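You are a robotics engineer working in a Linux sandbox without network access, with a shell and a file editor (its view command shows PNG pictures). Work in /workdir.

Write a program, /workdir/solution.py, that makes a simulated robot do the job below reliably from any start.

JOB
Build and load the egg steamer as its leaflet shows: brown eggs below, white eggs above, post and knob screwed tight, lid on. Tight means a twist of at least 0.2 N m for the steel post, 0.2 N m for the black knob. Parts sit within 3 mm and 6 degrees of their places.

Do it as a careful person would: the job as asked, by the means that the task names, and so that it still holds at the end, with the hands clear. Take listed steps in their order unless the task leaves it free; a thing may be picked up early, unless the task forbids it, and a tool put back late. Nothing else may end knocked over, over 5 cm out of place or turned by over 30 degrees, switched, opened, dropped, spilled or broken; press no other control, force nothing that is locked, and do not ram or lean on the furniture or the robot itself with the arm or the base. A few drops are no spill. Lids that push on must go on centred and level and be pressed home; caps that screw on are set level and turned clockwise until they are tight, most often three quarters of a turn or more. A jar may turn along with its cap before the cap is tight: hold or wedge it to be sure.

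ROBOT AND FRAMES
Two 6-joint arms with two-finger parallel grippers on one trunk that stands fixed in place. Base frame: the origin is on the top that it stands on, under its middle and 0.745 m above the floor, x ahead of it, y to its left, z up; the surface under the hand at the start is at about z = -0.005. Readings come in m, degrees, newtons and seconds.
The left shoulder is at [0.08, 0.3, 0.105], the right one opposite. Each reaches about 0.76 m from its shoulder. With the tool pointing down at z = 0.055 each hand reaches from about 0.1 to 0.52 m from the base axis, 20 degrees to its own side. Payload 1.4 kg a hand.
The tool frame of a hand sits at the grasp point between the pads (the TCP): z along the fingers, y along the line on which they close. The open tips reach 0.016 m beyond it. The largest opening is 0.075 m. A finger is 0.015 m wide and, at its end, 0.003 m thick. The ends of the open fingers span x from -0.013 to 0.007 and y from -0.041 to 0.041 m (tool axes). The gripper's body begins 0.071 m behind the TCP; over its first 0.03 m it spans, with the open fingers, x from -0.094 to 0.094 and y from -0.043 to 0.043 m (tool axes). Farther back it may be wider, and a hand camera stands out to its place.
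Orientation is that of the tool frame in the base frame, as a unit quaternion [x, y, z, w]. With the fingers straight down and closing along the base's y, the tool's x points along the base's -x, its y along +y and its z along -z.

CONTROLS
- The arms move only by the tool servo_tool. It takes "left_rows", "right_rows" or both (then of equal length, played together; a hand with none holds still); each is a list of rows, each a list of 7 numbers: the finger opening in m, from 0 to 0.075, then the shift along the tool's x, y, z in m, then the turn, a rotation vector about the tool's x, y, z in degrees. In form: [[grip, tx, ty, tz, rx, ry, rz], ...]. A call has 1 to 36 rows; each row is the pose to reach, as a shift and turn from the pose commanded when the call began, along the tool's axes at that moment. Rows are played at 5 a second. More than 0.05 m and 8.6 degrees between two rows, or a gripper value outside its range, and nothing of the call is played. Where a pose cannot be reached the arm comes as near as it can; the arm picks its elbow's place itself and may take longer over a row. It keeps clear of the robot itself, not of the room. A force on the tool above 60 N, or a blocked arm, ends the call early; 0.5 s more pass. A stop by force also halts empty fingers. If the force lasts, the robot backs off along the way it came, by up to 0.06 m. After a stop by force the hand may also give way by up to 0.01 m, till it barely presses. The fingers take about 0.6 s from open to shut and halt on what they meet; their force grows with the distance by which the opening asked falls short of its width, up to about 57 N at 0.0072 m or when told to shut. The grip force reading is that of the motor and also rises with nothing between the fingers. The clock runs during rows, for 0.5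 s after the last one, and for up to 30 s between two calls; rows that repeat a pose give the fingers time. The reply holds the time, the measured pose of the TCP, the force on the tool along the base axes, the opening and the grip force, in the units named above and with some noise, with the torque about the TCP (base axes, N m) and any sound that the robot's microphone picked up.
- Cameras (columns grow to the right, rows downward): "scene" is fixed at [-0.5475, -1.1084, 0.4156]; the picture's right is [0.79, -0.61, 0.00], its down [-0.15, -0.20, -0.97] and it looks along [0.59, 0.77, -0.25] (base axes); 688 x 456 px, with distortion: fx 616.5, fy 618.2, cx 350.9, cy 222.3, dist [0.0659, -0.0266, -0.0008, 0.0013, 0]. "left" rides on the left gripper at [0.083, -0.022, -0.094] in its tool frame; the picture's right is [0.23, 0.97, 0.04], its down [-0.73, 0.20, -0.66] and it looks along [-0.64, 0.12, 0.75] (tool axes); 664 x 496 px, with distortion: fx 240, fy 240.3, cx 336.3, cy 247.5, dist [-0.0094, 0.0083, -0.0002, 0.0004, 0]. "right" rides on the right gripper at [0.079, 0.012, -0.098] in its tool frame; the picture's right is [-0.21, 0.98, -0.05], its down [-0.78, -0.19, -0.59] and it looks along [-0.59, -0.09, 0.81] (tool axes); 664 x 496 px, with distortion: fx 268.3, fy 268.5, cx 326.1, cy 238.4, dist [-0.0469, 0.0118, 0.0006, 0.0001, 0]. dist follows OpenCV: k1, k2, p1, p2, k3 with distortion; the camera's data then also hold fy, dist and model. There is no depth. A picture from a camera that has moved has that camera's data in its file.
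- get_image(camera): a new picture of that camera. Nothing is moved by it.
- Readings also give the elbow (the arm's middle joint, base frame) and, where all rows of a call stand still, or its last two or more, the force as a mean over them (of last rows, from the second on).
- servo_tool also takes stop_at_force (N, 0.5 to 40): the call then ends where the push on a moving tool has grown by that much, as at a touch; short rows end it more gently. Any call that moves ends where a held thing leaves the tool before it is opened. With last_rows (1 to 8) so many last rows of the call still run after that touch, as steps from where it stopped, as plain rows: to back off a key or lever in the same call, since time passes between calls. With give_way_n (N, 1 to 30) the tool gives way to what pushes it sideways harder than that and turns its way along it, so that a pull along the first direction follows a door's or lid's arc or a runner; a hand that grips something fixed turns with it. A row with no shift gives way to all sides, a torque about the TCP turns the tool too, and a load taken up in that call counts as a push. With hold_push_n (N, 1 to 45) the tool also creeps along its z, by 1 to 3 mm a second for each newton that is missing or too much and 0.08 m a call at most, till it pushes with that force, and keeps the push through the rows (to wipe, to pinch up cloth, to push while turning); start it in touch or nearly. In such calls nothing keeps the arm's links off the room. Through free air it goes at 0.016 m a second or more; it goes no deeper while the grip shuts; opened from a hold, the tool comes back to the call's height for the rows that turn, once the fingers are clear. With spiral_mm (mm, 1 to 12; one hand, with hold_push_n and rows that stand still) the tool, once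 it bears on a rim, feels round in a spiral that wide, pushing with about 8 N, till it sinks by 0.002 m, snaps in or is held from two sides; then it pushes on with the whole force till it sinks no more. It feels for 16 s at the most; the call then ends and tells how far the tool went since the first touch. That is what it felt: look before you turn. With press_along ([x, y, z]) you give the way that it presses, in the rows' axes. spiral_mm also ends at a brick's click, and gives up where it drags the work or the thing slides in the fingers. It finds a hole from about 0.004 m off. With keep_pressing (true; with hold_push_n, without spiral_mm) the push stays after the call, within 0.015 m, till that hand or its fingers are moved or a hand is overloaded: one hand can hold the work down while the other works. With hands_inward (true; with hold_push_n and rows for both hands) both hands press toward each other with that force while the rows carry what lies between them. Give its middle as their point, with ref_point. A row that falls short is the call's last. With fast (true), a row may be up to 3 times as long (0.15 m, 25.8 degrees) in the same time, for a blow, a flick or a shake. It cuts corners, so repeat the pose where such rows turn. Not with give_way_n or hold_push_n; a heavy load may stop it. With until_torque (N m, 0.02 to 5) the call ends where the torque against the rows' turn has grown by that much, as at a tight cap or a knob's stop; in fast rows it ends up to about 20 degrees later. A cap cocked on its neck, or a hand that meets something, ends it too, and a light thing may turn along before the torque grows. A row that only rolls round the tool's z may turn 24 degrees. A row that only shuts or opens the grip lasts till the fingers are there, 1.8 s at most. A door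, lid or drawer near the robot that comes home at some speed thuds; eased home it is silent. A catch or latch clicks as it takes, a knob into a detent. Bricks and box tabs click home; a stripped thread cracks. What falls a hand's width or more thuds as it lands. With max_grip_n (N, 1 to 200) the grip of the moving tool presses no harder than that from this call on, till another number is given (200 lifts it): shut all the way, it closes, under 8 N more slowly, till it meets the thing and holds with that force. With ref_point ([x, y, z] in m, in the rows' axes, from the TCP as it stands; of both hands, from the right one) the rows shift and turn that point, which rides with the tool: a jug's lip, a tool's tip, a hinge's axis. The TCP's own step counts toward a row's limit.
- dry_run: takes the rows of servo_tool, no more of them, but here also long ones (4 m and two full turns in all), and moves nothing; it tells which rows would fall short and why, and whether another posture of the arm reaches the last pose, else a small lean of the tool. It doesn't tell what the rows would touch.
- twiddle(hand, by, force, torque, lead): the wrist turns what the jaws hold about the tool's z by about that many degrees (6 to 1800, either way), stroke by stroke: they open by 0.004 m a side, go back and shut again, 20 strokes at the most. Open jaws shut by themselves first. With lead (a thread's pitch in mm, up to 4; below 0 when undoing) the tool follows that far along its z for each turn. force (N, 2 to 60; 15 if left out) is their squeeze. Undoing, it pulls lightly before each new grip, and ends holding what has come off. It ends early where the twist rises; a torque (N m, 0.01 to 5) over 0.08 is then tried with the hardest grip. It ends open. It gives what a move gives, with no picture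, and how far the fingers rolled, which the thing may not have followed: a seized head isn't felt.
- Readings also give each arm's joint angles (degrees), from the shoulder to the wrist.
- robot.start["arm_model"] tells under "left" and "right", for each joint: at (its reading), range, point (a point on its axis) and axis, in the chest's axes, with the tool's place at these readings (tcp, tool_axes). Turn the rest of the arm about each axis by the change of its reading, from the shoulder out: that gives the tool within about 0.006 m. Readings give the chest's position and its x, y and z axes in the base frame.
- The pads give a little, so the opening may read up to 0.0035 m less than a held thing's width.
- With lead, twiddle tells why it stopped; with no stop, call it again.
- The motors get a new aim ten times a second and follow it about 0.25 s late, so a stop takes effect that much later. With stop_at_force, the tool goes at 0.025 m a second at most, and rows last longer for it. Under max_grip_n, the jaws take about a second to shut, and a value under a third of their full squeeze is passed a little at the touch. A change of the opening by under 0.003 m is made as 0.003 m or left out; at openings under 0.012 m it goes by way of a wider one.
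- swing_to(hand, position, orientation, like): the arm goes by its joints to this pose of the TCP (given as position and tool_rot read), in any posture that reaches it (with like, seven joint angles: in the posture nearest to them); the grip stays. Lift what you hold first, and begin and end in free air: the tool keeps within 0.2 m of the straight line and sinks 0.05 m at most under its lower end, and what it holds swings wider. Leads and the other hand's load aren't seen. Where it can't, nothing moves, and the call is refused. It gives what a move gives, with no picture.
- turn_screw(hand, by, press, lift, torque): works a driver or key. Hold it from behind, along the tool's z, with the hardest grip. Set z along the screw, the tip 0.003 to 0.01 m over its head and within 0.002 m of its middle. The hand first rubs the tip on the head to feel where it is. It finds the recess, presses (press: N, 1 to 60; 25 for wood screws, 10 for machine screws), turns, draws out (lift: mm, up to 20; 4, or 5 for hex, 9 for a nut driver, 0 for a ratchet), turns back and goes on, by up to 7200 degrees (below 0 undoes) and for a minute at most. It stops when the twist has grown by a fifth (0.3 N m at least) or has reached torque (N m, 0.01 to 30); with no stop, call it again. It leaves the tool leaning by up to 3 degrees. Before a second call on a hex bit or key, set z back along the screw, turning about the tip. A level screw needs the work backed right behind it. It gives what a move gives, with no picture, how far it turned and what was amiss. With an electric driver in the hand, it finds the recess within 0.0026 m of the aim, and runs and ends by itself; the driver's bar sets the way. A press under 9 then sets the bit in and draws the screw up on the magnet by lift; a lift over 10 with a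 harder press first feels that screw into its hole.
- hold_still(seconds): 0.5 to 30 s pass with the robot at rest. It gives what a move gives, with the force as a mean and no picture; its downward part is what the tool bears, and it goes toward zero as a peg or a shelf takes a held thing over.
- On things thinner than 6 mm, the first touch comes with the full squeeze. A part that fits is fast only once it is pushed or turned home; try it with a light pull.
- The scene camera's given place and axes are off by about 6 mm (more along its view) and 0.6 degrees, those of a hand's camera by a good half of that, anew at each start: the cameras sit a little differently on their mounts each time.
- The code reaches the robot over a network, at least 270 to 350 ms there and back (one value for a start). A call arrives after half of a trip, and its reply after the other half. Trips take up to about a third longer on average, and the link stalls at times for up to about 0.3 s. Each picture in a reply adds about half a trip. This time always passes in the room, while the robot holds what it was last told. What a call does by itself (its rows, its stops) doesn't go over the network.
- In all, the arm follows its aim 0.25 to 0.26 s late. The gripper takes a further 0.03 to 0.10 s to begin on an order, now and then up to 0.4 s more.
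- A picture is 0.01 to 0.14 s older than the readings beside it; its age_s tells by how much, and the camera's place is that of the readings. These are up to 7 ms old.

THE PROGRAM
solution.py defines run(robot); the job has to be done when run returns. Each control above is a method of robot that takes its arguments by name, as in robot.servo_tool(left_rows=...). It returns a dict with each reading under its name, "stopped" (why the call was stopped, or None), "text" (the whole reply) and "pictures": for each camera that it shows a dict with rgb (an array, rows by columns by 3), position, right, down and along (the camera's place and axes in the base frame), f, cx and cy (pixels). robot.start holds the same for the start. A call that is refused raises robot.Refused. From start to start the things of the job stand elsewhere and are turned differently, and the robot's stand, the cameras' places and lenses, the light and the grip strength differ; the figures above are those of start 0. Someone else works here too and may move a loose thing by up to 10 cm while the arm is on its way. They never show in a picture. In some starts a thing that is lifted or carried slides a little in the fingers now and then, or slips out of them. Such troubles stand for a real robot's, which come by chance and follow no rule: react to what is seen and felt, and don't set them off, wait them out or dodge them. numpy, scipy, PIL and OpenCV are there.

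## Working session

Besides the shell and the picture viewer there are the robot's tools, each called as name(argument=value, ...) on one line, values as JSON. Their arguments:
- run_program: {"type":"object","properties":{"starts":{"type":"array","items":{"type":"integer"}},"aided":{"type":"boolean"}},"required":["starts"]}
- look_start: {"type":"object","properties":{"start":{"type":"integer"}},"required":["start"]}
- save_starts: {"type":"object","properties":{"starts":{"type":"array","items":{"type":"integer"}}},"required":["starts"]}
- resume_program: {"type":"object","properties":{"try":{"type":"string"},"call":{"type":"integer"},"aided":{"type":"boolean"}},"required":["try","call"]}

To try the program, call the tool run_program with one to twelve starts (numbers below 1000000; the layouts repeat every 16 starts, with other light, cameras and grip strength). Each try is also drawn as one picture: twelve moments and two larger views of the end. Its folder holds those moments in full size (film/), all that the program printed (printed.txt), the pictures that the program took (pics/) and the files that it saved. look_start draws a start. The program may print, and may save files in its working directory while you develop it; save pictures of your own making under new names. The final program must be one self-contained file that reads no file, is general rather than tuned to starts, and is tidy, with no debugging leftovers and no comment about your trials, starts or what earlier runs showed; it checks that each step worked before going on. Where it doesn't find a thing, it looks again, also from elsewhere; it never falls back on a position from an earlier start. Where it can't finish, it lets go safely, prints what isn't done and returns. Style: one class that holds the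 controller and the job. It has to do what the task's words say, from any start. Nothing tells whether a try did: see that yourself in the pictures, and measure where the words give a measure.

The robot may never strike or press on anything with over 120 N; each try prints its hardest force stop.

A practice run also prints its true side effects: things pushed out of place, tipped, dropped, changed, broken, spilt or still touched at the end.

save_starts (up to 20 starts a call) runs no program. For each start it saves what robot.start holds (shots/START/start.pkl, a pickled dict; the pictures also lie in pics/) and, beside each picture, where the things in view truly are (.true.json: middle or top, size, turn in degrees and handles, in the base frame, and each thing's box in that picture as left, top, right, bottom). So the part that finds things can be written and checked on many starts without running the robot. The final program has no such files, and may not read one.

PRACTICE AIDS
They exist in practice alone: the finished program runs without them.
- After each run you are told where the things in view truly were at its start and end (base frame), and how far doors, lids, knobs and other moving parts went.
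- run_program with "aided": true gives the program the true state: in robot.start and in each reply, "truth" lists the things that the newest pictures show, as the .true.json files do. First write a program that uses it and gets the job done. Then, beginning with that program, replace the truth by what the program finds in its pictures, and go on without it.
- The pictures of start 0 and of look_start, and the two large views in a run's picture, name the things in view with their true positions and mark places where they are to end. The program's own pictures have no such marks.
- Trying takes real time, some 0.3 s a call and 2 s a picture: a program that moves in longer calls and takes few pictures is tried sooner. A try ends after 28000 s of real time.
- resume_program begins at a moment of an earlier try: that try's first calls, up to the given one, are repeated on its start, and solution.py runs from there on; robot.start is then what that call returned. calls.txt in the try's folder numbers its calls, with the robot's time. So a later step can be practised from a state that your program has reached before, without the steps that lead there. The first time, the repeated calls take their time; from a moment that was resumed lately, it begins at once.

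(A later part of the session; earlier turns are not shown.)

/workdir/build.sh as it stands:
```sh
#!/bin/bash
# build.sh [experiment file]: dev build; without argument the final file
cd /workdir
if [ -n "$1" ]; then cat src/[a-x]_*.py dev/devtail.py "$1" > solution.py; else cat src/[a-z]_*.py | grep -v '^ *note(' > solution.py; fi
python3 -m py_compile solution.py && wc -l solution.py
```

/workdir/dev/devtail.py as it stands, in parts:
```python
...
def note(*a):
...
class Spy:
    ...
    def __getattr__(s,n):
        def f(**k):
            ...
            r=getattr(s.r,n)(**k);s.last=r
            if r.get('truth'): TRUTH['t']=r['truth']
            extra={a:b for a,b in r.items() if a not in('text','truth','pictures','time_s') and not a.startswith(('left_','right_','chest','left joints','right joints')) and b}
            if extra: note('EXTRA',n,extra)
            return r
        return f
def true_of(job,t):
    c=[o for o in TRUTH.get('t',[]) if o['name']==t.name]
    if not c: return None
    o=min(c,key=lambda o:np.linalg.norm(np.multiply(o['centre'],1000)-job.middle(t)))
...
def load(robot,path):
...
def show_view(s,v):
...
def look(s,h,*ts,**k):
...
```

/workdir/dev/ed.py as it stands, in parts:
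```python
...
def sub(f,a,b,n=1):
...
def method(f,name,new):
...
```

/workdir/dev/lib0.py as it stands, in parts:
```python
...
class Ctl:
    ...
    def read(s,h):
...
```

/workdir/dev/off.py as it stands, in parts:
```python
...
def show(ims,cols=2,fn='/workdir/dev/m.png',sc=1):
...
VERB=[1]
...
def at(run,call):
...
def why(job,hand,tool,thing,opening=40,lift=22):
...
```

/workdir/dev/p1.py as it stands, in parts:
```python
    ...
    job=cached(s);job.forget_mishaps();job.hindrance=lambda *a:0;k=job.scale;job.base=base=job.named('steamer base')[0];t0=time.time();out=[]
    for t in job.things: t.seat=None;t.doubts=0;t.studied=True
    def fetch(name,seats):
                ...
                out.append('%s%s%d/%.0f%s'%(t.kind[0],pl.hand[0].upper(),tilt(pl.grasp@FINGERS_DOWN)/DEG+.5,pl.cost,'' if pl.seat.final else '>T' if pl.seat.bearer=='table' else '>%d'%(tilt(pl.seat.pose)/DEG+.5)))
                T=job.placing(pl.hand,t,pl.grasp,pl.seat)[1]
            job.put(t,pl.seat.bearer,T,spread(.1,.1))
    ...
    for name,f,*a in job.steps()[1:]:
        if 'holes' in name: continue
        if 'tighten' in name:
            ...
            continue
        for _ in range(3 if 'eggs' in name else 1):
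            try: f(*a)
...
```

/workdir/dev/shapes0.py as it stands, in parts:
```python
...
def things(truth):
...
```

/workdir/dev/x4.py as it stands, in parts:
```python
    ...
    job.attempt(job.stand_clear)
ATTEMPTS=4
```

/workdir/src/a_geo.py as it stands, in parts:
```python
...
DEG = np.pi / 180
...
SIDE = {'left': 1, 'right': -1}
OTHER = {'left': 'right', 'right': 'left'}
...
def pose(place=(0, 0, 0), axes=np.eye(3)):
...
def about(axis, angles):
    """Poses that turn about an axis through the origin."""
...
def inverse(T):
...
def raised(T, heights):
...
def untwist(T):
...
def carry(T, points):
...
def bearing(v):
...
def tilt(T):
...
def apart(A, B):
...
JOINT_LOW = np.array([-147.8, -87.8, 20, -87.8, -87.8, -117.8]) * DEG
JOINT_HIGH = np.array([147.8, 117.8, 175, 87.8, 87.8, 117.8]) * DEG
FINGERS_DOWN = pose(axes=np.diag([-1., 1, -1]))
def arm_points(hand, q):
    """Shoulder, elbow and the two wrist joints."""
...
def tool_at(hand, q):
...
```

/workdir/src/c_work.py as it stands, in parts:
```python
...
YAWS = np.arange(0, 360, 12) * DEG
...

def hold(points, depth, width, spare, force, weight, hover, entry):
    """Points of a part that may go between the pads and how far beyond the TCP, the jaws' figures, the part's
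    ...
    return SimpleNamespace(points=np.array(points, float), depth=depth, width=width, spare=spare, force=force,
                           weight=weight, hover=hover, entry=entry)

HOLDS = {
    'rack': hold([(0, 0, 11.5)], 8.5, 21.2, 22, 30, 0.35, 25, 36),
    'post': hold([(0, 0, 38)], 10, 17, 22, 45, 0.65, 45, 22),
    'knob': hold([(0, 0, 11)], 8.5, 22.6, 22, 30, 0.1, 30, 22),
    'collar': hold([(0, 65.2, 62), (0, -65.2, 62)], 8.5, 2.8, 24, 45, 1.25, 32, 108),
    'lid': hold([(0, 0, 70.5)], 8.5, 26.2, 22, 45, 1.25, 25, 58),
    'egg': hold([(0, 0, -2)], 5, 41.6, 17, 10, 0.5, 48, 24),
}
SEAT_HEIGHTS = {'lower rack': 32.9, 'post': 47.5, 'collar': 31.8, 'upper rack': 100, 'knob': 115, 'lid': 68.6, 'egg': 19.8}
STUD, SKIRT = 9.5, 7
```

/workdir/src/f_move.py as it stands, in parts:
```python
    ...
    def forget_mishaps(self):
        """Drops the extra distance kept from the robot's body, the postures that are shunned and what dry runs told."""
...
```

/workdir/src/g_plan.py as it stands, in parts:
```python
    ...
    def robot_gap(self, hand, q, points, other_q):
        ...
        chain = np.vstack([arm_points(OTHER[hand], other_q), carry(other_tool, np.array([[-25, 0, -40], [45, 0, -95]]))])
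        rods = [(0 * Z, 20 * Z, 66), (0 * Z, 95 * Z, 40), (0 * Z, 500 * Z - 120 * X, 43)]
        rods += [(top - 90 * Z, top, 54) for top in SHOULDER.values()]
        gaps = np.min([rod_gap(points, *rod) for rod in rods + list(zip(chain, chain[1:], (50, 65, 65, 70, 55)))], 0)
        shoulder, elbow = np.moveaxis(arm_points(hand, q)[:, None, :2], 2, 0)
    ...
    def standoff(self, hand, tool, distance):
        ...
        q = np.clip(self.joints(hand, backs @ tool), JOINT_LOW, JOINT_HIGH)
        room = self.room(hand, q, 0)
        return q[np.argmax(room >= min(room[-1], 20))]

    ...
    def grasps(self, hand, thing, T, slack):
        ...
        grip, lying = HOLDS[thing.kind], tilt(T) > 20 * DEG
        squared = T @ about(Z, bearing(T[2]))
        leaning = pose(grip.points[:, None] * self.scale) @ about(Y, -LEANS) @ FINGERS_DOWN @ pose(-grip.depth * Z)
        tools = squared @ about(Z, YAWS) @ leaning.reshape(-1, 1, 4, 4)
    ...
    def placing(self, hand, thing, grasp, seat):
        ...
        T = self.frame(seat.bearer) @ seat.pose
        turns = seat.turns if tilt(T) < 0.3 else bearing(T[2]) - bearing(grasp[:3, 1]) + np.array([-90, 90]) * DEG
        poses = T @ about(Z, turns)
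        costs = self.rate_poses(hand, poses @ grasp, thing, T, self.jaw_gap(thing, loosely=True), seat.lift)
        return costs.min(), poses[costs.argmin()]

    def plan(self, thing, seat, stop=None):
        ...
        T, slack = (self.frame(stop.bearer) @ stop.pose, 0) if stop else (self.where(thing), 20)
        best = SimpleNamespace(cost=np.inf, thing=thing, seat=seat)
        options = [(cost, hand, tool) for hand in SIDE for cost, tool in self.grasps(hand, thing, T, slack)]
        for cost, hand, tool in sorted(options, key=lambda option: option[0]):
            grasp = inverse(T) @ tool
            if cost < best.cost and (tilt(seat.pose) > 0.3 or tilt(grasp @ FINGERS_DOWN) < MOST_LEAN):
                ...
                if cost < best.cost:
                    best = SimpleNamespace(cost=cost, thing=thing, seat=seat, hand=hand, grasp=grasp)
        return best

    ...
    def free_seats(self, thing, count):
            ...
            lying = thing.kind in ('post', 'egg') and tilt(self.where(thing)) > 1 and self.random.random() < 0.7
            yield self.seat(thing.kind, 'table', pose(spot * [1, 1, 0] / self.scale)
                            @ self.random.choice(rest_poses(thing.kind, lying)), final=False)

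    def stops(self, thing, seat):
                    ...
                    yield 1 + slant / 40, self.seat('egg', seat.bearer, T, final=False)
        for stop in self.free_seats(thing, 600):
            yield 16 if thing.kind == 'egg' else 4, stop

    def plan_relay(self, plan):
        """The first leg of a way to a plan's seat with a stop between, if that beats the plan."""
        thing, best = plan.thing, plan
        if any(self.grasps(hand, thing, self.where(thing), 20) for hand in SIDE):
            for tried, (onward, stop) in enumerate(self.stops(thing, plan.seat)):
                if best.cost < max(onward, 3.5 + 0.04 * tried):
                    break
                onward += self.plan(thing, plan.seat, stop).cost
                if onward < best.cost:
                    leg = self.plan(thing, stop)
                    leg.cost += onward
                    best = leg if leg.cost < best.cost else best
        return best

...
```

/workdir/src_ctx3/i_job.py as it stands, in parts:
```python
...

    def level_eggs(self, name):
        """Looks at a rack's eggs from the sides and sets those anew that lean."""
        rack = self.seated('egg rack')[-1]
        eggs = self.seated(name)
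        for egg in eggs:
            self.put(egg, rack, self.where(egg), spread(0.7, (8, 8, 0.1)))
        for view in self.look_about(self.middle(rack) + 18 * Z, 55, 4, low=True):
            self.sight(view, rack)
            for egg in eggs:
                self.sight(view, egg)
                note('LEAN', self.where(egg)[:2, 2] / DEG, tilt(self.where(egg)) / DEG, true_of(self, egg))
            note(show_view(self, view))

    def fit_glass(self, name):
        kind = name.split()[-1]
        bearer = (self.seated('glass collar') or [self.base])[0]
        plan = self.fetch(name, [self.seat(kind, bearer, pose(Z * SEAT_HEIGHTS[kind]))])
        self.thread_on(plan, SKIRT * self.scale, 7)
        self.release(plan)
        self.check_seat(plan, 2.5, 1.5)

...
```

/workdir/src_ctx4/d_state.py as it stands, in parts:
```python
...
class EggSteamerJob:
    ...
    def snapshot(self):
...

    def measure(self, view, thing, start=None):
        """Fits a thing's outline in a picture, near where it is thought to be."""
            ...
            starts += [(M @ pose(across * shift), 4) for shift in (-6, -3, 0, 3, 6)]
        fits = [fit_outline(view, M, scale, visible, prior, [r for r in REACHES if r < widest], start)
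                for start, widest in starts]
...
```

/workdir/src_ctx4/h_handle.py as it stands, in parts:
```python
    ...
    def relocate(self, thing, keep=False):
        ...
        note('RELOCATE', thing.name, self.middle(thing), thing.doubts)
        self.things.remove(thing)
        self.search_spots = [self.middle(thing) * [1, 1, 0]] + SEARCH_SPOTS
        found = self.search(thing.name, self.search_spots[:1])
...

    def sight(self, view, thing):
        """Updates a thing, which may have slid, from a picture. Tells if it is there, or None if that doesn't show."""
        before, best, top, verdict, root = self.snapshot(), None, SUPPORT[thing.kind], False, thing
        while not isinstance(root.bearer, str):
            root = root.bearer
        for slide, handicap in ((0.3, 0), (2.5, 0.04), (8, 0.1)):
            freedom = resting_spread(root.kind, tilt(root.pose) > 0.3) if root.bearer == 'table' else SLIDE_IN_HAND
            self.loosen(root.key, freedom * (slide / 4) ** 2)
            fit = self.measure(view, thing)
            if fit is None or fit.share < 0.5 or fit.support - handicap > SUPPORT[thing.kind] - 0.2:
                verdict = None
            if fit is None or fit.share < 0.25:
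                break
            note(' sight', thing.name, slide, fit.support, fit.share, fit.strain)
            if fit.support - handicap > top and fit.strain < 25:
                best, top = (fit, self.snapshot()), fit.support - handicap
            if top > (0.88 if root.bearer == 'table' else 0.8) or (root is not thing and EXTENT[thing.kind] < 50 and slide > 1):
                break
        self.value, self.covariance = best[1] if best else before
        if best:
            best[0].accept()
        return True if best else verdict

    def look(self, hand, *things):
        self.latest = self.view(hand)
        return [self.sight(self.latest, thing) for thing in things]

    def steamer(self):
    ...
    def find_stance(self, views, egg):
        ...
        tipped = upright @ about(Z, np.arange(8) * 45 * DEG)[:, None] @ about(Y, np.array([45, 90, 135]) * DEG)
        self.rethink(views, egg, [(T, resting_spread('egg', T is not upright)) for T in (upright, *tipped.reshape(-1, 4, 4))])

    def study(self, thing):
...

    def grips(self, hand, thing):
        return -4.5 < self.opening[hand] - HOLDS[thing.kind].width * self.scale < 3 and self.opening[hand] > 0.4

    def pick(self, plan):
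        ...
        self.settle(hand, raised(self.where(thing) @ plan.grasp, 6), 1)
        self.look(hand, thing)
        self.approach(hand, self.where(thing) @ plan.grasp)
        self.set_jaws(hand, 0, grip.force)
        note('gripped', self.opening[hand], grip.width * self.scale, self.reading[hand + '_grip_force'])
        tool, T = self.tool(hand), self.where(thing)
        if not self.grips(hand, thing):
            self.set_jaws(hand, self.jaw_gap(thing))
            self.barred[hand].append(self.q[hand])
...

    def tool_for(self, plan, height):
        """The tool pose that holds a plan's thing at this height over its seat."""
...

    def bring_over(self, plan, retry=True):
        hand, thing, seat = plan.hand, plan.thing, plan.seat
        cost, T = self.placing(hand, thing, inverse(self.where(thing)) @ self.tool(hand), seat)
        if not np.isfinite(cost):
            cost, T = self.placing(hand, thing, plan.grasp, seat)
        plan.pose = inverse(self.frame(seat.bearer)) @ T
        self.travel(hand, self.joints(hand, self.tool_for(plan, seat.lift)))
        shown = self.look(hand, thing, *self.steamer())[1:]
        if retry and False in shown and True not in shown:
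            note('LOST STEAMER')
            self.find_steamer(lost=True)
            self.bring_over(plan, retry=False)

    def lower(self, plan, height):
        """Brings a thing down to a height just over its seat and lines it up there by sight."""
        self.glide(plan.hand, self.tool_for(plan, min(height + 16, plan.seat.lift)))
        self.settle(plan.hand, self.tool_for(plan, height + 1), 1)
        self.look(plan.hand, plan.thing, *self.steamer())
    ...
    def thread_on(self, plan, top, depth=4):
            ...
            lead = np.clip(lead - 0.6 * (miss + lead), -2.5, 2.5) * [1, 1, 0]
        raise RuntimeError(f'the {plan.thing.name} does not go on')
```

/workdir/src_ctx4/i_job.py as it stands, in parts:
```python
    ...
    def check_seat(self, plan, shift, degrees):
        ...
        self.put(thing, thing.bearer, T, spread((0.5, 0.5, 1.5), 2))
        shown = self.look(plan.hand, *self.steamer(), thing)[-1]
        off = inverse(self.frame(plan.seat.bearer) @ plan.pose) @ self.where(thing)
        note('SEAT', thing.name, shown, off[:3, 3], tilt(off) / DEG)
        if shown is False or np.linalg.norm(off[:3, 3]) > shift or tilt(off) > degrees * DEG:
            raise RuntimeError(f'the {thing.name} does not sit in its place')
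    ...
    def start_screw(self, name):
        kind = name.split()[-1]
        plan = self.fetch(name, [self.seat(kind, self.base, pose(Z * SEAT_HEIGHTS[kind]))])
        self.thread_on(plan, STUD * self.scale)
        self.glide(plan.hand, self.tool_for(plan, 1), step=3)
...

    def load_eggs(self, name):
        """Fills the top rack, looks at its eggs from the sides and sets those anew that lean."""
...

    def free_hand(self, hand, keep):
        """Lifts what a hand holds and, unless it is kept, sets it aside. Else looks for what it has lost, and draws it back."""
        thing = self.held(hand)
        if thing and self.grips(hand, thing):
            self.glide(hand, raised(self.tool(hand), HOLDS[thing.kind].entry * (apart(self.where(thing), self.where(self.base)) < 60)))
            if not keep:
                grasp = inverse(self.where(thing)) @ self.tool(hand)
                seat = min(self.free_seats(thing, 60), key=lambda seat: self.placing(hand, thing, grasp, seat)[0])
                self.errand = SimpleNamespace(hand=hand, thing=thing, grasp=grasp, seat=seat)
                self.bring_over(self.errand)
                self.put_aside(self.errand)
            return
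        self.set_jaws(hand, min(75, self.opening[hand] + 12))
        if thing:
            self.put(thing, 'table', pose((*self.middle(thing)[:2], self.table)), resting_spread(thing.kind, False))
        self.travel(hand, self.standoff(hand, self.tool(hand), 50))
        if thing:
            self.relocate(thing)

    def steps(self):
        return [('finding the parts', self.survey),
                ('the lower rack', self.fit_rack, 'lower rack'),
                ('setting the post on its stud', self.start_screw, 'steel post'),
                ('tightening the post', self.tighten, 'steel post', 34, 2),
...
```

```bash
cd /workdir/dev; cat > g2.py <<'E'
from off import *
import re
def chain(h,q):
    T=tool_at(h,q);c=np.vstack([arm_points(h,q),carry(T,np.array([[-44,0,-80],[0,0,0]]))]);return [np.linspace(a,b,20) for a,b in zip(c,c[1:])]+[carry(T,np.array([[83.,0,-96]]))]
def D(h,q,o):
    A,B=chain(h,q),chain(OTHER[h],o)
    return np.array([[np.linalg.norm(a[:,None]-b,axis=2).min() for b in B[:2]] for a in A[1:]]).round().astype(int).T.ravel()
print('cols: vs upper arm: fore,wrist,body,fingers,cam | vs forearm')
for f in sorted(glob.glob('../runs/023*/notes.txt')):
    L=open(f).read().splitlines()
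    for a,b in zip(L,L[1:]):
        if 'STOPPED' in b and 'other' in a:
            h='left' if "'left hand" in a else 'right'
            q,o=[np.array(x.split(),float)*DEG for x in re.findall(r'\[([^]]*)\]',b)];print(D(h,q,o))
R=[]
for f in glob.glob('../runs/0[12]*/st/*.pkl'):
    d,c,*_=pickle.load(open(f,'rb'))
    if c in SIDE: R.append(D(c,d['q'][c],d['q'][OTHER[c]]))
R=np.array(R);print('free');print(R[np.unique(R.argmin(0))])
E
OMP_NUM_THREADS=1 python3 g2.py
```

```text
cols: vs upper arm: fore,wrist,body,fingers,cam | vs forearm
[144 140 144 149 238 144 140 146 170 272]
[143 140 143 149 238 143 140 146 169 272]
[152 136 136 169 119 148 138 139 202 171]
[152 136 136 168 118 148 138 139 202 171]
[154 137 137 169 118 148 139 140 203 169]
[154 137 137 168 116 148 139 140 203 169]
[141 129 129 155 121 136 134 142 210 182]
[133 122 122 149 122 129 128 141 213 191]
[134 123 123 150 123 129 129 142 213 190]
[135 124 124 151 123 130 129 142 214 189]
free
[[133 133 141 148 117 134 134 162 207 139]
 [163 148 140 122 103 163 149 149 171 112]
 [204 163 111 106 225 204 163 133 133 258]]
```

```bash
cd /workdir; PYTHONPATH=dev python3 - <<'E'
from ed import *
sub('g',"(50, 65, 65, 70, 55)","(75, 90, 85, 85, 70)")
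sub('g',"(0 * Z, 500 * Z - 120 * X, 43)]","(0 * Z, 500 * Z - 120 * X, 43), (620 * Z, 620 * Z - 150 * X, 90)]")
sub('g','''        room = self.room(hand, q, 0)
        return q[np.argmax(room >= min(room[-1], 20))]''','''        return q[np.argmax(np.minimum(self.room(hand, q, 0), 20) - np.arange(6))]''')
E
cd dev; cat > g3.py <<'E'
from off import *
VERB[0]=0
f=sorted(glob.glob('../runs/023_start51/job_*'))[-1];print(f)
j=EggSteamerJob.__new__(EggSteamerJob);j.__dict__=pickle.load(open(f,'rb'));j.set_clutter(j.clutter);j.forget_mishaps()
e=[t for t in j.named('white egg') if not t.seat][0];T=j.where(e);print(T[:3,3],T[:3,2])
for things in(j.things,[e]):
  j.things=things
  for h in SIDE:
    tools=(pose(T[:3,3])@about(Z,np.arange(0,360,6)*DEG)[:,None,None]@about(X,np.array([-25,-12,0,12,25])*DEG)[:,None]@about(Y,-np.arange(-60,80,5)*DEG)@FINGERS_DOWN@pose(-7*Z)).reshape(-1,4,4)
    c=j.rate_poses(h,tools,e,T,62,48,20);print(h,np.isfinite(c).sum())
    for i in np.argsort(c)[:5]:
        if np.isfinite(c[i]): print(c[i].round(1),tools[i,:3,2],tools[i,:3,1],why(j,h,tools[i],e,62,48)[0])
E
OMP_NUM_THREADS=1 python3 g3.py
```

```text
../runs/023_start51/job_11_c687_t1436.1.pkl
[ 133.91 -284.56   15.85] [-0.16  0.98 -0.09]
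left 3
6.3 [-0.52 -0.38 -0.77] [-0.59  0.81  0.  ] lee 5(j3) things 34 robot -8(b-9) clut 21 table 14
6.4 [-0.57 -0.42 -0.71] [-0.59  0.81  0.  ] lee 5(j6) things 33 robot 2(b-98) clut 21 table 6
10.4 [-0.54 -0.48 -0.69] [ 0.49 -0.85  0.21] lee 15(j3) things 49 robot -16(b-23) clut 22 table 6
right 180
2.8 [-0.57 -0.17 -0.8 ] [ 0.    0.98 -0.21] lee 7(j4) things 49 robot 1(b-9) clut 34 table 7
2.8 [-0.52 -0.13 -0.85] [ 0.1   0.97 -0.21] lee 8(j4) things 49 robot -0(b-48) clut 31 table 7
3.0 [-0.59 -0.11 -0.8 ] [ 0.1   0.97 -0.21] lee 7(j4) things 49 robot -0(b-52) clut 31 table 7
3.3 [-0.5  -0.18 -0.85] [ 0.    0.98 -0.21] lee 8(j4) things 49 robot -2(b-9) clut 34 table 7
3.5 [-0.45 -0.1  -0.89] [ 0.2   0.96 -0.21] lee 9(j4) things 49 robot -4(b-44) clut 28 table 6
left 3
6.3 [-0.52 -0.38 -0.77] [-0.59  0.81  0.  ] lee 5(j3) things 49 robot -8(b-9) clut 21 table 14
6.4 [-0.57 -0.42 -0.71] [-0.59  0.81  0.  ] lee 5(j6) things 49 robot 2(b-98) clut 21 table 6
10.4 [-0.54 -0.48 -0.69] [ 0.49 -0.85  0.21] lee 15(j3) things 49 robot -16(b-23) clut 22 table 6
right 186
2.8 [-0.57 -0.17 -0.8 ] [ 0.    0.98 -0.21] lee 7(j4) things 49 robot 1(b-9) clut 34 table 7
2.8 [-0.52 -0.13 -0.85] [ 0.1   0.97 -0.21] lee 8(j4) things 49 robot -0(b-48) clut 31 table 7
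3.0 [-0.59 -0.11 -0.8 ] [ 0.1   0.97 -0.21] lee 7(j4) things 49 robot -0(b-52) clut 31 table 7
3.3 [-0.5  -0.18 -0.85] [ 0.    0.98 -0.21] lee 8(j4) things 49 robot -2(b-9) clut 34 table 7
3.5 [-0.45 -0.1  -0.89] [ 0.2   0.96 -0.21] lee 9(j4) things 49 robot -4(b-44) clut 28 table 6
```

```bash
cd /workdir; grep -h ' SEAT ' runs/019*/notes.txt runs/023*/notes.txt | awk '{print $4,$5}' | sort | uniq -c | tr '\n' ';'; echo; python3 - <<'E'
import glob,collections
C=collections.Counter();W=collections.defaultdict(list)
for f in glob.glob('runs/019*/notes.txt')+glob.glob('runs/023*/notes.txt'):
    n=9
    for l in open(f):
        w=l.split()
        if len(w)<3: continue
        if w[1]=='PICK': k=w[3];n=9
        if w[1]=='gripped' and float(w[2])>.3: n=0;W[k].append(round(float(w[2])-float(w[3]),1))
        if w[1]=='look' and n<3: C[k,n,w[3].strip('[],')]+=1;n+=1
print(sorted(C.items()))
for k in W: print(k,sorted(W[k]))
E
grep -n 'self.measure(' src/*.py; grep -n 'HOLDS\[' src/*.py | cut -c1-150; sed -n '/def new_thing/,/^$/p' src/e_find.py
```

```text
      6 collar True;      3 egg None;     31 egg True;      3 knob None;      1 knob True;      2 lid True;      7 post True;      1 rack False;     12 rack True;
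[(('collar', 0, 'True'), 7), (('collar', 1, 'True'), 7), (('collar', 2, 'True'), 7), (('egg', 0, 'None'), 1), (('egg', 0, 'True'), 35), (('egg', 1, 'False'), 1), (('egg', 1, 'True'), 35), (('egg', 2, 'False'), 1), (('egg', 2, 'None'), 2), (('egg', 2, 'True'), 33), (('knob', 0, 'None'), 1), (('knob', 0, 'True'), 3), (('knob', 1, 'None'), 1), (('knob', 1, 'True'), 3), (('knob', 2, 'None'), 1), (('knob', 2, 'True'), 3), (('lid', 0, 'True'), 2), (('lid', 1, 'True'), 2), (('lid', 2, 'True'), 2), (('post', 0, 'None'), 1), (('post', 0, 'True'), 13), (('post', 1, 'True'), 14), (('post', 2, 'True'), 14), (('rack', 0, 'True'), 15), (('rack', 1, 'True'), 15), (('rack', 2, 'True'), 15)]
rack [-2.4, -2.1, -2.0, -2.0, -2.0, -1.8, -1.5, -1.5, -1.4, -1.4, -1.3, -1.2, -1.2, -1.0, -0.8]
post [-0.9, -0.9, -0.8, -0.7, -0.7, -0.7, -0.7, -0.7, -0.7, -0.7, -0.6, -0.6, -0.5, -0.4]
egg [-18.3, -8.1, -3.2, -1.1, -0.9, -0.8, -0.8, -0.8, -0.8, -0.8, -0.7, -0.7, -0.6, -0.6, -0.6, -0.6, -0.6, -0.5, -0.5, -0.5, -0.5, -0.4, -0.4, -0.4, -0.4, -0.4, -0.4, -0.4, -0.4, -0.4, -0.3, -0.3, -0.2, -0.2, -0.2, -0.1, -0.1, -0.0]
collar [-1.0, -0.4, -0.0, 0.0, 0.4, 0.4, 0.4]
knob [-0.7, -0.7, -0.6, -0.6, 3.6]
lid [-0.1, -0.1]
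src/e_find.py:28:            fit = self.measure(view, thing, pose(M[:3, 3], (inverse(self.camera(view)) @ self.where(thing))[:3, :3]))
src/e_find.py:79:            fit = self.measure(views[i], thing) if ranges[i] < 700 and len(weights) < most else None
src/h_handle.py:91:            fit = self.measure(view, thing)
src/f_move.py:65:        weight = HOLDS[load.kind].weight * self.scale ** 3 if load else 0
src/g_plan.py:160:        grip = HOLDS[thing.kind]
src/g_plan.py:165:        grip, lying = HOLDS[thing.kind], tilt(T) > 20 * DEG
src/g_plan.py:178:        return HOLDS[thing.kind].hover * self.scale * (0.6 if thing.kind == 'post' and tilt(T) > 1 else 1)
src/g_plan.py:206:                               lift=(25 if bearer == 'table' else HOLDS[kind].entry) * self.scale)
src/h_handle.py:169:        return -4.5 < self.opening[hand] - HOLDS[thing.kind].width * self.scale < 3 and self.opening[hand] > 0.4
src/h_handle.py:174:        grip, hover, views = HOLDS[thing.kind], self.hover(thing, planned), []
src/i_job.py:148:            self.glide(hand, raised(self.tool(hand), HOLDS[thing.kind].entry * (apart(self.where(thing), self.where(self.base)) < 60)
    def new_thing(self, name, T, covariance):
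        thing = SimpleNamespace(name=name, kind=name.split()[-1], key=next(self.serial), seat=None, doubts=0, studied=False)
        self.put(thing, 'table', T, covariance)
        return thing
```

```bash
cd /workdir; sed -i 's/HOLDS\[thing.kind\]/thing.hold/; s/HOLDS\[load.kind\]/load.hold/' src/*.py; PYTHONPATH=dev python3 - <<'E'
from ed import *
sub('e',"""        thing = SimpleNamespace(name=name, kind=name.split()[-1], key=next(self.serial), seat=None, doubts=0, studied=False)
""","""        kind = name.split()[-1]
        thing = SimpleNamespace(name=name, kind=kind, hold=HOLDS[kind], key=next(self.serial), seat=None, doubts=0, studied=False)
""")
sub('c_w',"def hold(points, depth, width, spare, force, weight, hover, entry):","def hold(points, depth, width, spare, force, weight, hover, entry, leeway=2.2):")
sub('c_w',"weight=weight, hover=hover, entry=entry)","weight=weight, hover=hover, entry=entry, leeway=leeway)")
sub('c_w',"8.5, 21.2, 22, 30","8.5, 20, 23, 30")
sub('c_w',"10, 0.5, 48, 24),\n","10, 0.5, 48, 24),\n    'egg any way round': hold([(0, 0, 0)], 7, 48, 24, 10, 0.5, 48, 24, 9),\n")
sub('g',"""        grip = thing.hold
        return min(75, grip.width * self.scale + grip.spare * (0.6 if loosely and thing.kind == 'egg' else 1))""",
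"""        return min(75, thing.hold.width * self.scale + thing.hold.spare - 7 * (loosely and thing.kind == 'egg'))""")
sub('g',"        squared = T @ about(Z, bearing(T[2]))\n","        squared = T @ about(Z, bearing(T[2])) if grip is HOLDS[thing.kind] else pose(T[:3, 3])\n")
sub('g',"""        best = SimpleNamespace(cost=np.inf, thing=thing, seat=seat)
        options""","""        best = SimpleNamespace(cost=np.inf, thing=thing, seat=seat)
        laid_aside = thing.kind == 'egg' and seat.bearer == 'table' and tilt(seat.pose) > 1
        thing.hold = HOLDS['egg any way round' if laid_aside else thing.kind]
        options""")
sub('g',"seat=seat, hand=hand, grasp=grasp)\n        return best","seat=seat, hand=hand, grasp=grasp, hold=thing.hold)\n        return best")
sub('g',"""        turns = seat.turns if tilt(T) < 0.3 else bearing(T[2]) - bearing(grasp[:3, 1]) + np.array([-90, 90]) * DEG
""","""        turns = seat.turns
        if tilt(T) > 0.3 and thing.hold is HOLDS[thing.kind]:
            turns = bearing(T[2]) - bearing(grasp[:3, 1]) + np.array([-90, 90]) * DEG
""")
sub('g',"""pose(spot * [1, 1, 0] / self.scale)
""","""pose(spot * [1, 1, 0] / self.scale) @ about(Z, self.random.choice(YAWS))
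""")
method('g','plan_relay','''    def plan_relay(self, plan):
        """The first leg of a way to a plan's seat with a stop between, if that beats the plan."""
        best = plan
        for tried, (onward, stop) in enumerate(self.stops(plan.thing, plan.seat)):
            if best.cost < max(onward, 3.5 + 0.04 * tried):
                break
            onward += self.plan(plan.thing, plan.seat, stop).cost
            if onward < best.cost:
                leg = self.plan(plan.thing, stop)
                leg.cost += onward
                best = leg if leg.cost < best.cost else best
        return best
''')
sub('g',"self.free_seats(thing, 600)","self.free_seats(thing, 400)")
method('f','play','''    def send(self, hand, aims, **options):
        """Plays joint commands as rows. Gives what stopped them, if anything did."""
        steps = [self.aim[hand]]
        for aim in np.clip(aims, JOINT_LOW, JOINT_HIGH):
            move = untwist(inverse(tool_at(hand, steps[-1])) @ tool_at(hand, aim))
            count = 1 + int(max(np.linalg.norm(move[:3]) / 42, np.linalg.norm(move[3:]) / (8 * DEG)))
            steps += list(np.linspace(steps[-1], aim, count + 1)[1:])
        for part in np.array_split(steps[1:], 1 + len(steps) // 36):
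            reply = self.command('servo_tool', **{hand + '_rows': self.rows(hand, part)}, **options)
            self.aim[hand] = part[-1]
            trouble = reply['stopped'] or next((reply[key] for key in reply if 'out of reach' in key), None)
            if trouble:
                note('STOPPED', self.q[hand] / DEG, self.q[OTHER[hand]] / DEG)
                self.rest(hand)
                if reply['stopped'] or 'meet' in trouble or np.abs(self.q[hand] - part[-1]).max() > 12 * DEG:
                    return trouble
        return ''

    def play(self, hand, aims, **options):
        """Plays joint commands. It cuts short an end that the robot's guard bars, and backs off if it is stopped."""
        way, trouble = np.vstack([self.aim[hand], aims]), self.send(hand, aims, **options)
        if 'meet' in trouble and np.abs(self.q[hand] - way[-1]).max() < 10 * DEG:
            trouble = self.send(hand, way[-1:], **options)
        if trouble:
            reached = np.abs(way - self.q[hand]).max(1).argmin()
            self.send(hand, way[max(reached - 4, 0):max(reached, 1)][::-1])
            self.caution += 3 * ('meet' in trouble)
            self.give_up(hand, f'was stopped: {trouble}')
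''')
sub('d',"    def measure(self, view, thing, start=None):","    def measure(self, view, thing, start=None, widely=False):")
sub('d',"""        fits = [fit_outline(view""","""        if widely:
            variances, ways = np.linalg.eigh(prior[:3, :3])
            starts += [(M @ pose(ways[:, 1:] @ (np.sqrt(variances[1:]) * spot)), 10)
                       for radius in (0.8, 1.8) for spot in ring(radius, 0, 8)[:, :2]]
        fits = [fit_outline(view""")
sub('h',"((0.3, 0), (2.5, 0.04), (8, 0.1)):","((0.3, 0), (2.5, 0.04), (8, 0.1), (9, 0.13)):")
sub('h',"            fit = self.measure(view, thing)\n","            fit = self.measure(view, thing, widely=slide > 8)\n")
sub('h',"""            if top > (0.88 if root.bearer == 'table' else 0.8) or (root is not thing and EXTENT[thing.kind] < 50 and slide > 1):
                break
""","""            if top > (0.88 if root.bearer == 'table' else 0.8) or (slide > 1 and root is not thing and EXTENT[thing.kind] < 50):
                break
            if slide > 5 and (best or fit.share < 0.5):
                break
""")
sub('h','''        self.rethink(views, egg, [(T, resting_spread('egg', T is not upright)) for T in (upright, *tipped.reshape(-1, 4, 4))])
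''','''        return self.rethink(views, egg, [(T, resting_spread('egg', T is not upright or egg.bearer != 'table'))
                                         for T in (upright, *tipped.reshape(-1, 4, 4))])

    def recheck(self, thing):
        """Finds the steamer anew and looks from several sides at a part that should be on it. Tells if it is."""
        views = self.find_steamer(lost=True) + self.look_about(self.middle(thing), EXTENT[thing.kind], 2, low=True)
        if thing.kind == 'egg':
            support, thing.studied = self.find_stance(views, thing), True
        else:
            support = self.rethink(views, thing, [(self.where(thing) @ rest, spread(1.5, 3)) for rest in rest_poses(thing.kind, False)])
        note('RECHECK', thing.name, support, show_view(self, views[0]), show_view(self, views[-1]))
        return support > SUPPORT[thing.kind] - 0.1
''')
sub('h','''        self.things.remove(thing)
        self.search_spots''','''        if thing.bearer != 'table' and self.recheck(thing):
            thing.doubts += 1
            return
        self.things.remove(thing)
        self.search_spots''')
method('h','grips','''    def grips(self, hand, thing):
        return self.opening[hand] > 0.2 * thing.hold.width
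''')
sub('h',"        grip, hover, views = thing.hold, self.hover(thing, planned), []\n","        grip = thing.hold = plan.hold\n        hover, views = self.hover(thing, planned), []\n")
sub('h',"""        self.look(hand, thing)
        self.approach(hand, self.where(thing) @ plan.grasp)
        self.set_jaws(hand, 0, grip.force)
""","""        if self.look(hand, thing)[0] is not False or thing.doubts:
            self.approach(hand, self.where(thing) @ plan.grasp)
            self.set_jaws(hand, 0, grip.force)
""")
sub('h',"""        if not self.grips(hand, thing):
            self.set_jaws(hand, self.jaw_gap(thing))""","""        if not self.grips(hand, thing) or abs(self.opening[hand] - grip.width * self.scale) > grip.leeway:
            self.set_jaws(hand, self.jaw_gap(thing))""")
sub('i',"""        shown = self.look(plan.hand, *self.steamer(), thing)[-1]
""","""        shown = self.look(plan.hand, *self.steamer(), thing)[-1] or self.recheck(thing)
""")
sub('i',"        if shown is False or np.linalg","        if not shown or np.linalg")
method('i','load_eggs','''    def level_eggs(self, name):
        """Looks at the top rack's eggs from the sides and sets those anew that lean."""
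        rack = self.seated('egg rack')[-1]
        for allowed in (3.5, 4, 4.5, 5, 5.5):
            while len(self.seated(name)) < KIT[name]:
                self.load_egg(name)
            eggs, views = self.seated(name), self.look_about(self.middle(rack) + 18 * Z, 55, 4, low=True)
            for egg in eggs:
                self.put(egg, rack, self.where(egg), spread(0.7, (8, 8, 0.1)))
            sightings = np.sum([[bool(self.sight(view, thing)) for thing in [rack] + eggs] for view in views], 0)
            for egg in itertools.compress(eggs, sightings[1:] < 2):
                self.find_stance(views, egg)
            note('LEAN', sightings, *['%.1f/%s' % (tilt(self.where(egg)) / DEG, (true_of(self, egg) or '--')[1]) for egg in eggs], show_view(self, views[0]))
            leaning = [egg for egg in eggs if tilt(self.where(egg)) > allowed * DEG]
            if not leaning:
                return
            for egg in leaning:
                egg.seat, egg.studied = None, True
        raise RuntimeError(f'a {name} keeps leaning')
''')
for c in('brown','white'):
    sub('i',f"                ('the {c} eggs', self.load_eggs, '{c} egg'),\n",f"                *[('a {c} egg', self.load_egg, '{c} egg')] * 3,\n                ('standing the {c} eggs upright', self.level_eggs, '{c} egg'),\n")
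sub('i',"""        if thing:
            self.put(thing, 'table', pose((*self.middle(thing)[:2], self.table)), resting_spread(thing.kind, False))
""","""        if thing and over_steamer and self.errand.seat.bearer != 'table':
            self.put(thing, self.errand.seat.bearer, self.frame(self.errand.seat.bearer) @ self.errand.seat.pose, spread(2, 3))
        elif thing:
            self.put(thing, 'table', pose((*self.middle(thing)[:2], self.table)), resting_spread(thing.kind, False))
""")
sub('i',"""        if thing and self.grips(hand, thing):
            self.glide(hand, raised(self.tool(hand), thing.hold.entry * (apart(self.where(thing), self.where(self.base)) < 60)))
""","""        over_steamer = thing and apart(self.where(thing), self.where(self.base)) < 60
        if thing and self.grips(hand, thing):
            self.glide(hand, raised(self.tool(hand), thing.hold.entry * over_steamer))
""")
sub('/workdir/dev/devtail.py',"            if r.get('truth'): TRUTH['t']=r['truth']\n","""            if r.get('truth'):
                H=[t.name for t in JOB[0].things if t.bearer in list(SIDE)] if JOB[0] else []
                if len(r['truth'])==len(TRUTH.get('t',[])) and n!='get_image':
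                    for a,b in zip(TRUTH['t'],r['truth']):
                        d=np.subtract(b['centre'],a['centre'])*1000
                        if a['name']==b['name'] and a['name'] not in H and np.hypot(*d[:2])>3.5: note('MOVED',a['name'],a['centre'],d,b.get('tilt'))
                TRUTH['t']=r['truth']
""")
E
sed -i '/_le=/d;/def le(/d;/load_egg=le/d' dev/x4.py; sed -i 's/^ATTEMPTS=4/ATTEMPTS=5/' dev/x4.py
sed -i "s/t.seat=None;t.doubts=0;/t.seat=None;t.doubts=0;t.hold=HOLDS[t.kind];/; s/if 'holes' in name: continue/if 'holes' in name or 'upright' in name: continue/; s/3 if 'eggs' in name else 1/1/; s/T=job.placing(pl.hand/t.hold=pl.hold;T=job.placing(pl.hand/" dev/p1.py
sed -i "2a import off\nif os.environ.get('PK'): off.PARKED=eval(os.environ['PK']);print(posture('right',*off.PARKED)/DEG)" dev/p1.py
./build.sh dev/x4.py; cd dev; export OMP_NUM_THREADS=1 OPENBLAS_NUM_THREADS=1; (PK='(-60,150,240,0,26)' python3 p1.py 10 12 8 14 1 11 > /tmp/a.txt 2>&1 &  PK='(-42,215,250,0,26)' python3 p1.py 10 12 8 14 1 11 > /tmp/b.txt 2>&1; wait); cat /tmp/a.txt /tmp/b.txt
```

```text
2046 solution.py
[-60.   -32.22 100.36  85.86  -0.    -0.  ]
Traceback (most recent call last):
  File "/workdir/dev/p1.py", line 8, in <module>
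    for t in job.things: t.seat=None;t.doubts=0;t.hold=HOLDS[t.kind];t.studied=True
                                                       ~~~~~^^^^^^^^
KeyError: 'base'
[-42.   -19.11  91.63  81.47   0.     0.  ]
Traceback (most recent call last):
  File "/workdir/dev/p1.py", line 8, in <module>
    for t in job.things: t.seat=None;t.doubts=0;t.hold=HOLDS[t.kind];t.studied=True
                                                       ~~~~~^^^^^^^^
KeyError: 'base'
```

```bash
cd /workdir; sed -i 's/hold=HOLDS\[kind\], key/hold=HOLDS.get(kind), key/' src/e_find.py; sed -i 's/t.hold=HOLDS\[t.kind\]/t.hold=HOLDS.get(t.kind)/' dev/p1.py; ./build.sh dev/x4.py; cd dev; export OMP_NUM_THREADS=1 OPENBLAS_NUM_THREADS=1; (PK='(-60,150,240,0,26)' python3 p1.py 10 12 8 14 1 11 > /tmp/a.txt 2>&1 &  PK='(-42,215,250,0,26)' python3 p1.py 10 12 8 14 1 11 > /tmp/b.txt 2>&1; wait); cat /tmp/a.txt /tmp/b.txt; cat > g4.py <<'E'
from off import *
for run,call,f in (('023_start47',69,lambda j:[j.base]+[t for t in j.things if t.bearer is j.base]),('023_start57',318,lambda j:[j.held('left')]),('023_start57',321,lambda j:[j.held('left')])):
    j,v=at(run,call)
    for t in f(j):
        t0=time.time();print(j.sight(v,t),j.middle(t),tilt(j.where(t))/DEG,time.time()-t0)
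E
python3 g4.py
```

```text
2046 solution.py
[-60.   -32.22 100.36  85.86  -0.    -0.  ]
10 rR8/0 pR90/4>T pR60/0 (r168) (r168) eL24/0 eR40/1 eR8/1 cR32/0 rR24/0 kR24/0 (r168) (r168) eR24/0 eR32/0 eR16/5 lR40/1 14s
12 rR8/0 pR90/10>T pR50/6 (r96) (r96) eR8/0 eR8/0 eR34/1 cR40/1 rR0/4 kR24/0 (r48) (r48) eR16/0 eR24/1 eR24/2 lR40/1 23s
 8 rR8/0 pR90/5>T pR64/1 (r168) (r168) eR0/0 eL24/0 eL75/8>65 eR34/0 cR24/0 rL24/0 kR16/0 (r168) (r168) eR24/0 eL16/0 eL70/6>35 eR0/2 lR32/0 20s
14 rL8/0 pR90/4>T pR64/0 (l168) (l168) eL8/0 eL16/0 eL25/1 cL32/0 rL40/1 kL32/0 (l168) (l168) eL16/0 eL24/0 eL110/15>50 eL58/9 lL40/1 14s
 1 rR8/0 pR60/0 (r168) (r168) eR8/0 eR8/0 eR46/1 cR32/0 rR24/0 kR24/0 (r119) (r168) eL24/0 eR24/0 eL40/2 lR40/1 11s
11 rL8/0 pR40/0 (l168) (l168) eL8/0 eL24/0 eL25/3 cL32/0 rL24/0 kL16/0 (l168) (l168) eL16/0 eL16/0 eL16/0 lL32/0 7s
[-42.   -19.11  91.63  81.47   0.     0.  ]
10 rR8/0 pR90/4>T pR60/0 (r168) (r168) eL24/0 eR40/1 eR8/1 cR32/0 rR24/0 kR24/0 (r168) (r168) eR16/0 eR24/0 eR16/5 lR40/1 14s
12 rR8/0 pR90/10>T pR50/6 (r96) (r96) eR8/0 eR8/0 eR34/1 cR40/1 rR0/4 kR24/0 (r48) (r48) eR16/0 eR24/1 eR24/2 lR40/1 22s
 8 rR8/0 pR90/5>T pR64/1 (r168) (r168) eR8/0 eL24/0 eL75/8>65 eR34/0 cR24/0 rL24/0 kR16/0 (r168) (r168) eR24/0 eL16/0 eL70/6>35 eR0/2 lR32/0 21s
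14 rL8/0 pR90/4>T pR64/0 (l168) (l168) eL8/0 eL16/0 eL25/1 cL32/0 rL40/1 kL32/0 (l168) (l168) eL16/0 eL24/0 eL110/15>50 eL58/9 lL40/1 14s
 1 rR8/0 pR60/0 (r168) (r168) eR8/0 eR8/0 eR46/1 cR32/0 rR24/0 kR24/0 (r119) (r168) eL24/0 eR24/0 eL40/2 lR40/1 11s
11 rL8/0 pR40/0 (l168) (l168) eL8/0 eL24/0 eR46/1 cL32/0 rL24/0 kL16/0 (l168) (l168) eL16/0 eL16/0 eL16/0 lL32/0 7s
 sight steamer base 0.30 0.32 0.57 1.52
 sight steamer base 2.50 0.44 0.57 0.78
 sight steamer base 8 0.44 0.57 0.25
 sight steamer base 9 0.61 0.60 2.78
None [302.37  17.96  13.68] 0.003856635711755409 0.3596334457397461
 sight egg rack 0.30 0.17 0.91 0.92
 sight egg rack 2.50 0.23 0.89 2.12
 sight egg rack 8 0.21 0.89 1.09
 sight egg rack 9 0.89 0.85 0.41
True [295.91  13.89  32.33] 0.12506441545735786 0.4369161128997803
 sight brown egg 0.30 0.46 0.58 1.94
 sight brown egg 2.50 0.65 0.57 4.74
 sight brown egg 8 0.71 0.57 0.83
 sight brown egg 9 0.71 0.85 0.56
None [306.57 582.86  72.57] 72.9169760696711 0.266495943069458
 sight brown egg 0.30 0.30 0.55 1.44
 sight brown egg 2.50 0.36 0.55 0.42
 sight brown egg 8 0.29 0.57 0.17
 sight brown egg 9 0.77 0.67 4.62
None [178.44  63.59  84.96] 0.7625250835230455 0.30036425590515137
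```

```bash
cd /workdir; PYTHONPATH=dev python3 - <<'E'
from ed import *
method('h','sight','''    def sight(self, view, thing):
        """Updates a thing, which may have slid, from a picture. Tells if it is there, or None if that doesn't show."""
        root = thing
        while not isinstance(root.bearer, str):
            root = root.bearer
        freedom = resting_spread(root.kind, tilt(root.pose) > 0.3) if root.bearer == 'table' else SLIDE_IN_HAND
        rolls = root.kind == 'egg' and root.bearer != 'table'
        before, best, top, verdict = self.snapshot(), None, SUPPORT[thing.kind] - 0.1 * rolls, False
        for slide, handicap in ((0.3, 0), (2.5, 0.04), (8, 0.1), (9, 0.13)):
            self.loosen(root.key, freedom * (slide / 4) ** 2 + rolls * spread(0, 0.4 * slide ** 2))
            fit = self.measure(view, thing, widely=slide > 8)
            if fit is None or fit.share < 0.5 or fit.support - handicap > SUPPORT[thing.kind] - 0.2:
                verdict = None
            if fit is None or fit.share < 0.25:
                break
            note(' sight', thing.name, slide, fit.support, fit.share, fit.strain)
            if fit.support - handicap > top and fit.strain < 25:
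                best, top = (fit, self.snapshot()), fit.support - handicap
            if top > (0.88 if root.bearer == 'table' else 0.8) or (slide > 1 and root is not thing and EXTENT[thing.kind] < 50):
                break
            if slide > 5 and not rolls and (best or fit.share < 0.5):
                break
        self.value, self.covariance = best[1] if best else before
        if best:
            best[0].accept()
        return True if best else verdict
''')
method('h','tool_for','''    def grasp_on(self, thing):
        """The tool's pose in the frame of the thing that it holds."""
        return inverse(self.where(thing)) @ self.tool(thing.bearer)

    def has_slid(self, plan):
        now, planned = inverse(self.grasp_on(plan.thing)), inverse(plan.grasp)
        return tilt(plan.grasp @ now) > 8 * DEG or np.linalg.norm(carry(now - planned, plan.thing.hold.points.mean(0))) > 8

    def tool_for(self, plan, height):
        """The tool pose that holds a plan's thing at this height over its seat."""
        if not self.grips(plan.hand, plan.thing) or self.has_slid(plan):
            raise RuntimeError(f'the {plan.thing.name} has slipped')
        return raised(self.frame(plan.seat.bearer) @ plan.pose, height) @ self.grasp_on(plan.thing)

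    def nearest_stop(self, plan):
        """The best stop that a held thing can be taken to as it is held."""
        return min(itertools.islice(self.stops(plan.thing, plan.seat), 200), key=lambda stop: stop[0] + self.placing(
            plan.hand, plan.thing, self.grasp_on(plan.thing), stop[1])[0])[1]
''')
method('h','bring_over','''    def bring_over(self, plan, retry=True):
        """Carries a thing over its seat or, if it has slid so that it can't go there, over a stop."""
        hand, thing = plan.hand, plan.thing
        cost, T = self.placing(hand, thing, self.grasp_on(thing), plan.seat)
        if not np.isfinite(cost) and not self.has_slid(plan):
            cost, T = self.placing(hand, thing, plan.grasp, plan.seat)
        if not np.isfinite(cost):
            plan.seat = self.nearest_stop(plan)
            cost, T = self.placing(hand, thing, self.grasp_on(thing), plan.seat)
        plan.grasp, plan.pose = self.grasp_on(thing), inverse(self.frame(plan.seat.bearer)) @ T
        self.travel(hand, self.joints(hand, self.tool_for(plan, plan.seat.lift)))
        shown = self.look(hand, thing, *self.steamer())[1:]
        if retry and plan.seat.bearer != 'table' and False in shown and True not in shown:
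            note('LOST STEAMER')
            self.find_steamer(lost=True)
            self.bring_over(plan, retry=False)
''')
method('i','free_hand','''    def free_hand(self, hand, keep):
        """Lifts what a hand holds and, unless it is kept, sets it aside. Else looks for what it has lost, and draws it back."""
        thing = self.held(hand)
        if thing:
            seat, T = self.errand.seat, self.where(thing)
            place = self.frame(seat.bearer) @ seat.pose
            if self.grips(hand, thing):
                if apart(T, place) < 40:
                    self.glide(hand, raised(self.tool(hand), max(0, place[2, 3] + seat.lift - T[2, 3])))
                if not keep:
                    self.errand.seat = self.nearest_stop(self.errand)
                    self.bring_over(self.errand)
                    self.put_aside(self.errand)
                return
            if apart(T, place) < 20:
                self.put(thing, seat.bearer, place, spread(2, 3))
            else:
                self.put(thing, 'table', pose((*T[:2, 3], self.table)), resting_spread(thing.kind, False))
        self.set_jaws(hand, min(75, self.opening[hand] + 12))
        self.travel(hand, self.standoff(hand, self.tool(hand), 50))
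        if thing:
            self.relocate(thing)
''')
sub('h',"""        raise RuntimeError(f'the {plan.thing.name} does not go on')""","""        self.glide(plan.hand, self.tool_for(plan, plan.seat.lift))
        self.find_steamer(lost=True)
        raise RuntimeError(f'the {plan.thing.name} does not go on')""")
E
./build.sh dev/x4.py; cd dev;  export OMP_NUM_THREADS=1 OPENBLAS_NUM_THREADS=1; python3 g4.py | tail -10; grep -h -A12 gripped ../runs/019*/notes.txt ../runs/023*/notes.txt >/dev/null; python3 - <<'E'
import glob,collections
C=collections.Counter()
for f in glob.glob('../runs/019*/notes.txt')+glob.glob('../runs/023*/notes.txt'):
    n=9
    for l in open(f):
        w=l.split()
        if len(w)<3: continue
        if w[1]=='PICK': k=w[3];n=9;rel='RELAY' in l
        if w[1]=='gripped' and float(w[2])>.3 and not rel: n=0
        if w[1]=='look' and n<3:
            if n: C[k,n,''.join(x[0] for x in w[4:])]+=1
            n+=1
print(sorted(C.items()))
E
```

```text
2067 solution.py
 sight brown egg 0.30 0.46 0.58 1.97
 sight brown egg 2.50 0.63 0.58 4.70
 sight brown egg 8 0.63 0.63 1.34
 sight brown egg 9 0.76 0.83 0.20
True [304.06 580.95  72.4 ] 67.68291039975747 0.3004872798919678
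 sight brown egg 0.30 0.30 0.55 1.43
 sight brown egg 2.50 0.33 0.55 0.24
 sight brown egg 8 0.53 0.63 4.32
 sight brown egg 9 0.74 0.67 1.96
True [187.42  59.34  94.98] 21.05498165090668 0.325488805770874
[(('collar', 1, 'NN'), 5), (('collar', 1, 'TN'), 1), (('collar', 1, 'TT'), 1), (('collar', 2, 'NN'), 6), (('collar', 2, 'NT'), 1), (('egg', 1, 'NN'), 1), (('egg', 1, 'NT'), 5), (('egg', 1, 'NTNT'), 9), (('egg', 1, 'NTTT'), 1), (('egg', 1, 'TT'), 18), (('egg', 2, 'NT'), 4), (('egg', 2, 'NTNT'), 7), (('egg', 2, 'NTTT'), 3), (('egg', 2, 'TN'), 2), (('egg', 2, 'TT'), 18), (('knob', 1, 'NTNT'), 4), (('knob', 2, 'NTNT'), 3), (('knob', 2, 'NTTT'), 1), (('lid', 1, 'NNNT'), 1), (('lid', 1, 'NTNN'), 1), (('lid', 2, 'NNNN'), 1), (('lid', 2, 'NNNT'), 1), (('post', 1, 'TT'), 8), (('post', 2, 'NN'), 1), (('post', 2, 'TT'), 7), (('rack', 1, 'N'), 4), (('rack', 1, 'NTN'), 3), (('rack', 1, 'NTT'), 2), (('rack', 1, 'T'), 6), (('rack', 2, 'N'), 5), (('rack', 2, 'NTN'), 4), (('rack', 2, 'NTT'), 1), (('rack', 2, 'T'), 5)]
```

```bash
cd /workdir; awk '($1>=372 && $1<=381)' runs/023_start51/notes.txt | grep -E 'sight|look' | cut -c1-90; grep -n "solids" src/b_shapes.py | cut -c1-220; R=runs/023_start51/ov; ls $R | awk '$1>"370" && $1<"386"' | tr '\n' ' '; grep -n 'PICK glass lid' runs/019_start6?/notes.txt | cut -c1-80; ls runs/019_start62/ov | tail -4
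```

```text
373  sight glass collar 0.30 0.69 0.73 1.50
373  sight glass collar 2.50 0.68 0.73 0.91
373  sight glass collar 8 0.68 0.73 0.33
373 look right [True]
375  sight glass collar 0.30 0.66 0.73 3.12
375  sight glass collar 2.50 0.64 0.73 1.21
375  sight glass collar 8 0.64 0.73 0.19
375  sight steamer base 0.30 0.97 0.26 2.14
375 look right [True, True, None]
379  sight glass collar 0.30 0.64 0.66 3.73
379  sight glass collar 2.50 0.66 0.66 0.96
379  sight glass collar 8 0.65 0.66 0.14
379 look right [True, None, None]
11:                 solids=[(63.5, 66.5, 0, 37.75), (0, 64, 0, 4.9), (0, 10.2, 0, 31.9), (0, 3, 0, 56.2)]),
14:                 solids=[(0, 10.5, 0, 14.4), (0, 60, 0, 2)]),
17:                 solids=[(0, 11.4, 0, 4), (0, 8.5, 0, 52), (0, 3, 0, 76)]),
20:                 solids=[(0, 11.3, 0, 21.4), (0, 9.1, 0, 24.5)]),
23:                   solids=[(67.5, 71, 0, 9.6), (63.8, 71, 7, 9.6), (63.8, 66.6, 72.4, 75.2)],
27:                solids=[(67.5, 71, 0, 9.6), (63.8, 71, 7, 9.6), (0, 13.1, 64.3, 76.2), (0, 7, 58, 66)],
29:    'egg': dict(rings=[], flanks=[], solids=[(0, 18.5, -13, 10), (0, 13, -21, 19)]),
98:                      for _, outer, *ends in SHAPES[kind]['solids'] + SHAPES[kind].get('glass', []) for z in ends])[:, :3]
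104:def hidden(points, eye, solids, skin=0.6):
108:    inner, outer, low, high = np.array(solids, float).T[:, :, None]
121:    return lines[~hidden(lines[:, :3], eye, SHAPES[kind]['solids'])]
154:    pieces = SHAPES[kind]['solids'] + SHAPES[kind].get('glass', []) + SHAPES[kind].get('hollow', []) * filled
373.jpg 375.jpg 379.jpg 385.jpg runs/019_start60/notes.txt:1764:1070 PICK glass lid right 1.14 lean 40.00 
runs/019_start62/notes.txt:1561:942 PICK glass lid left 0.54 lean 40.00 
956.jpg
958.jpg
965.jpg
973.jpg
```

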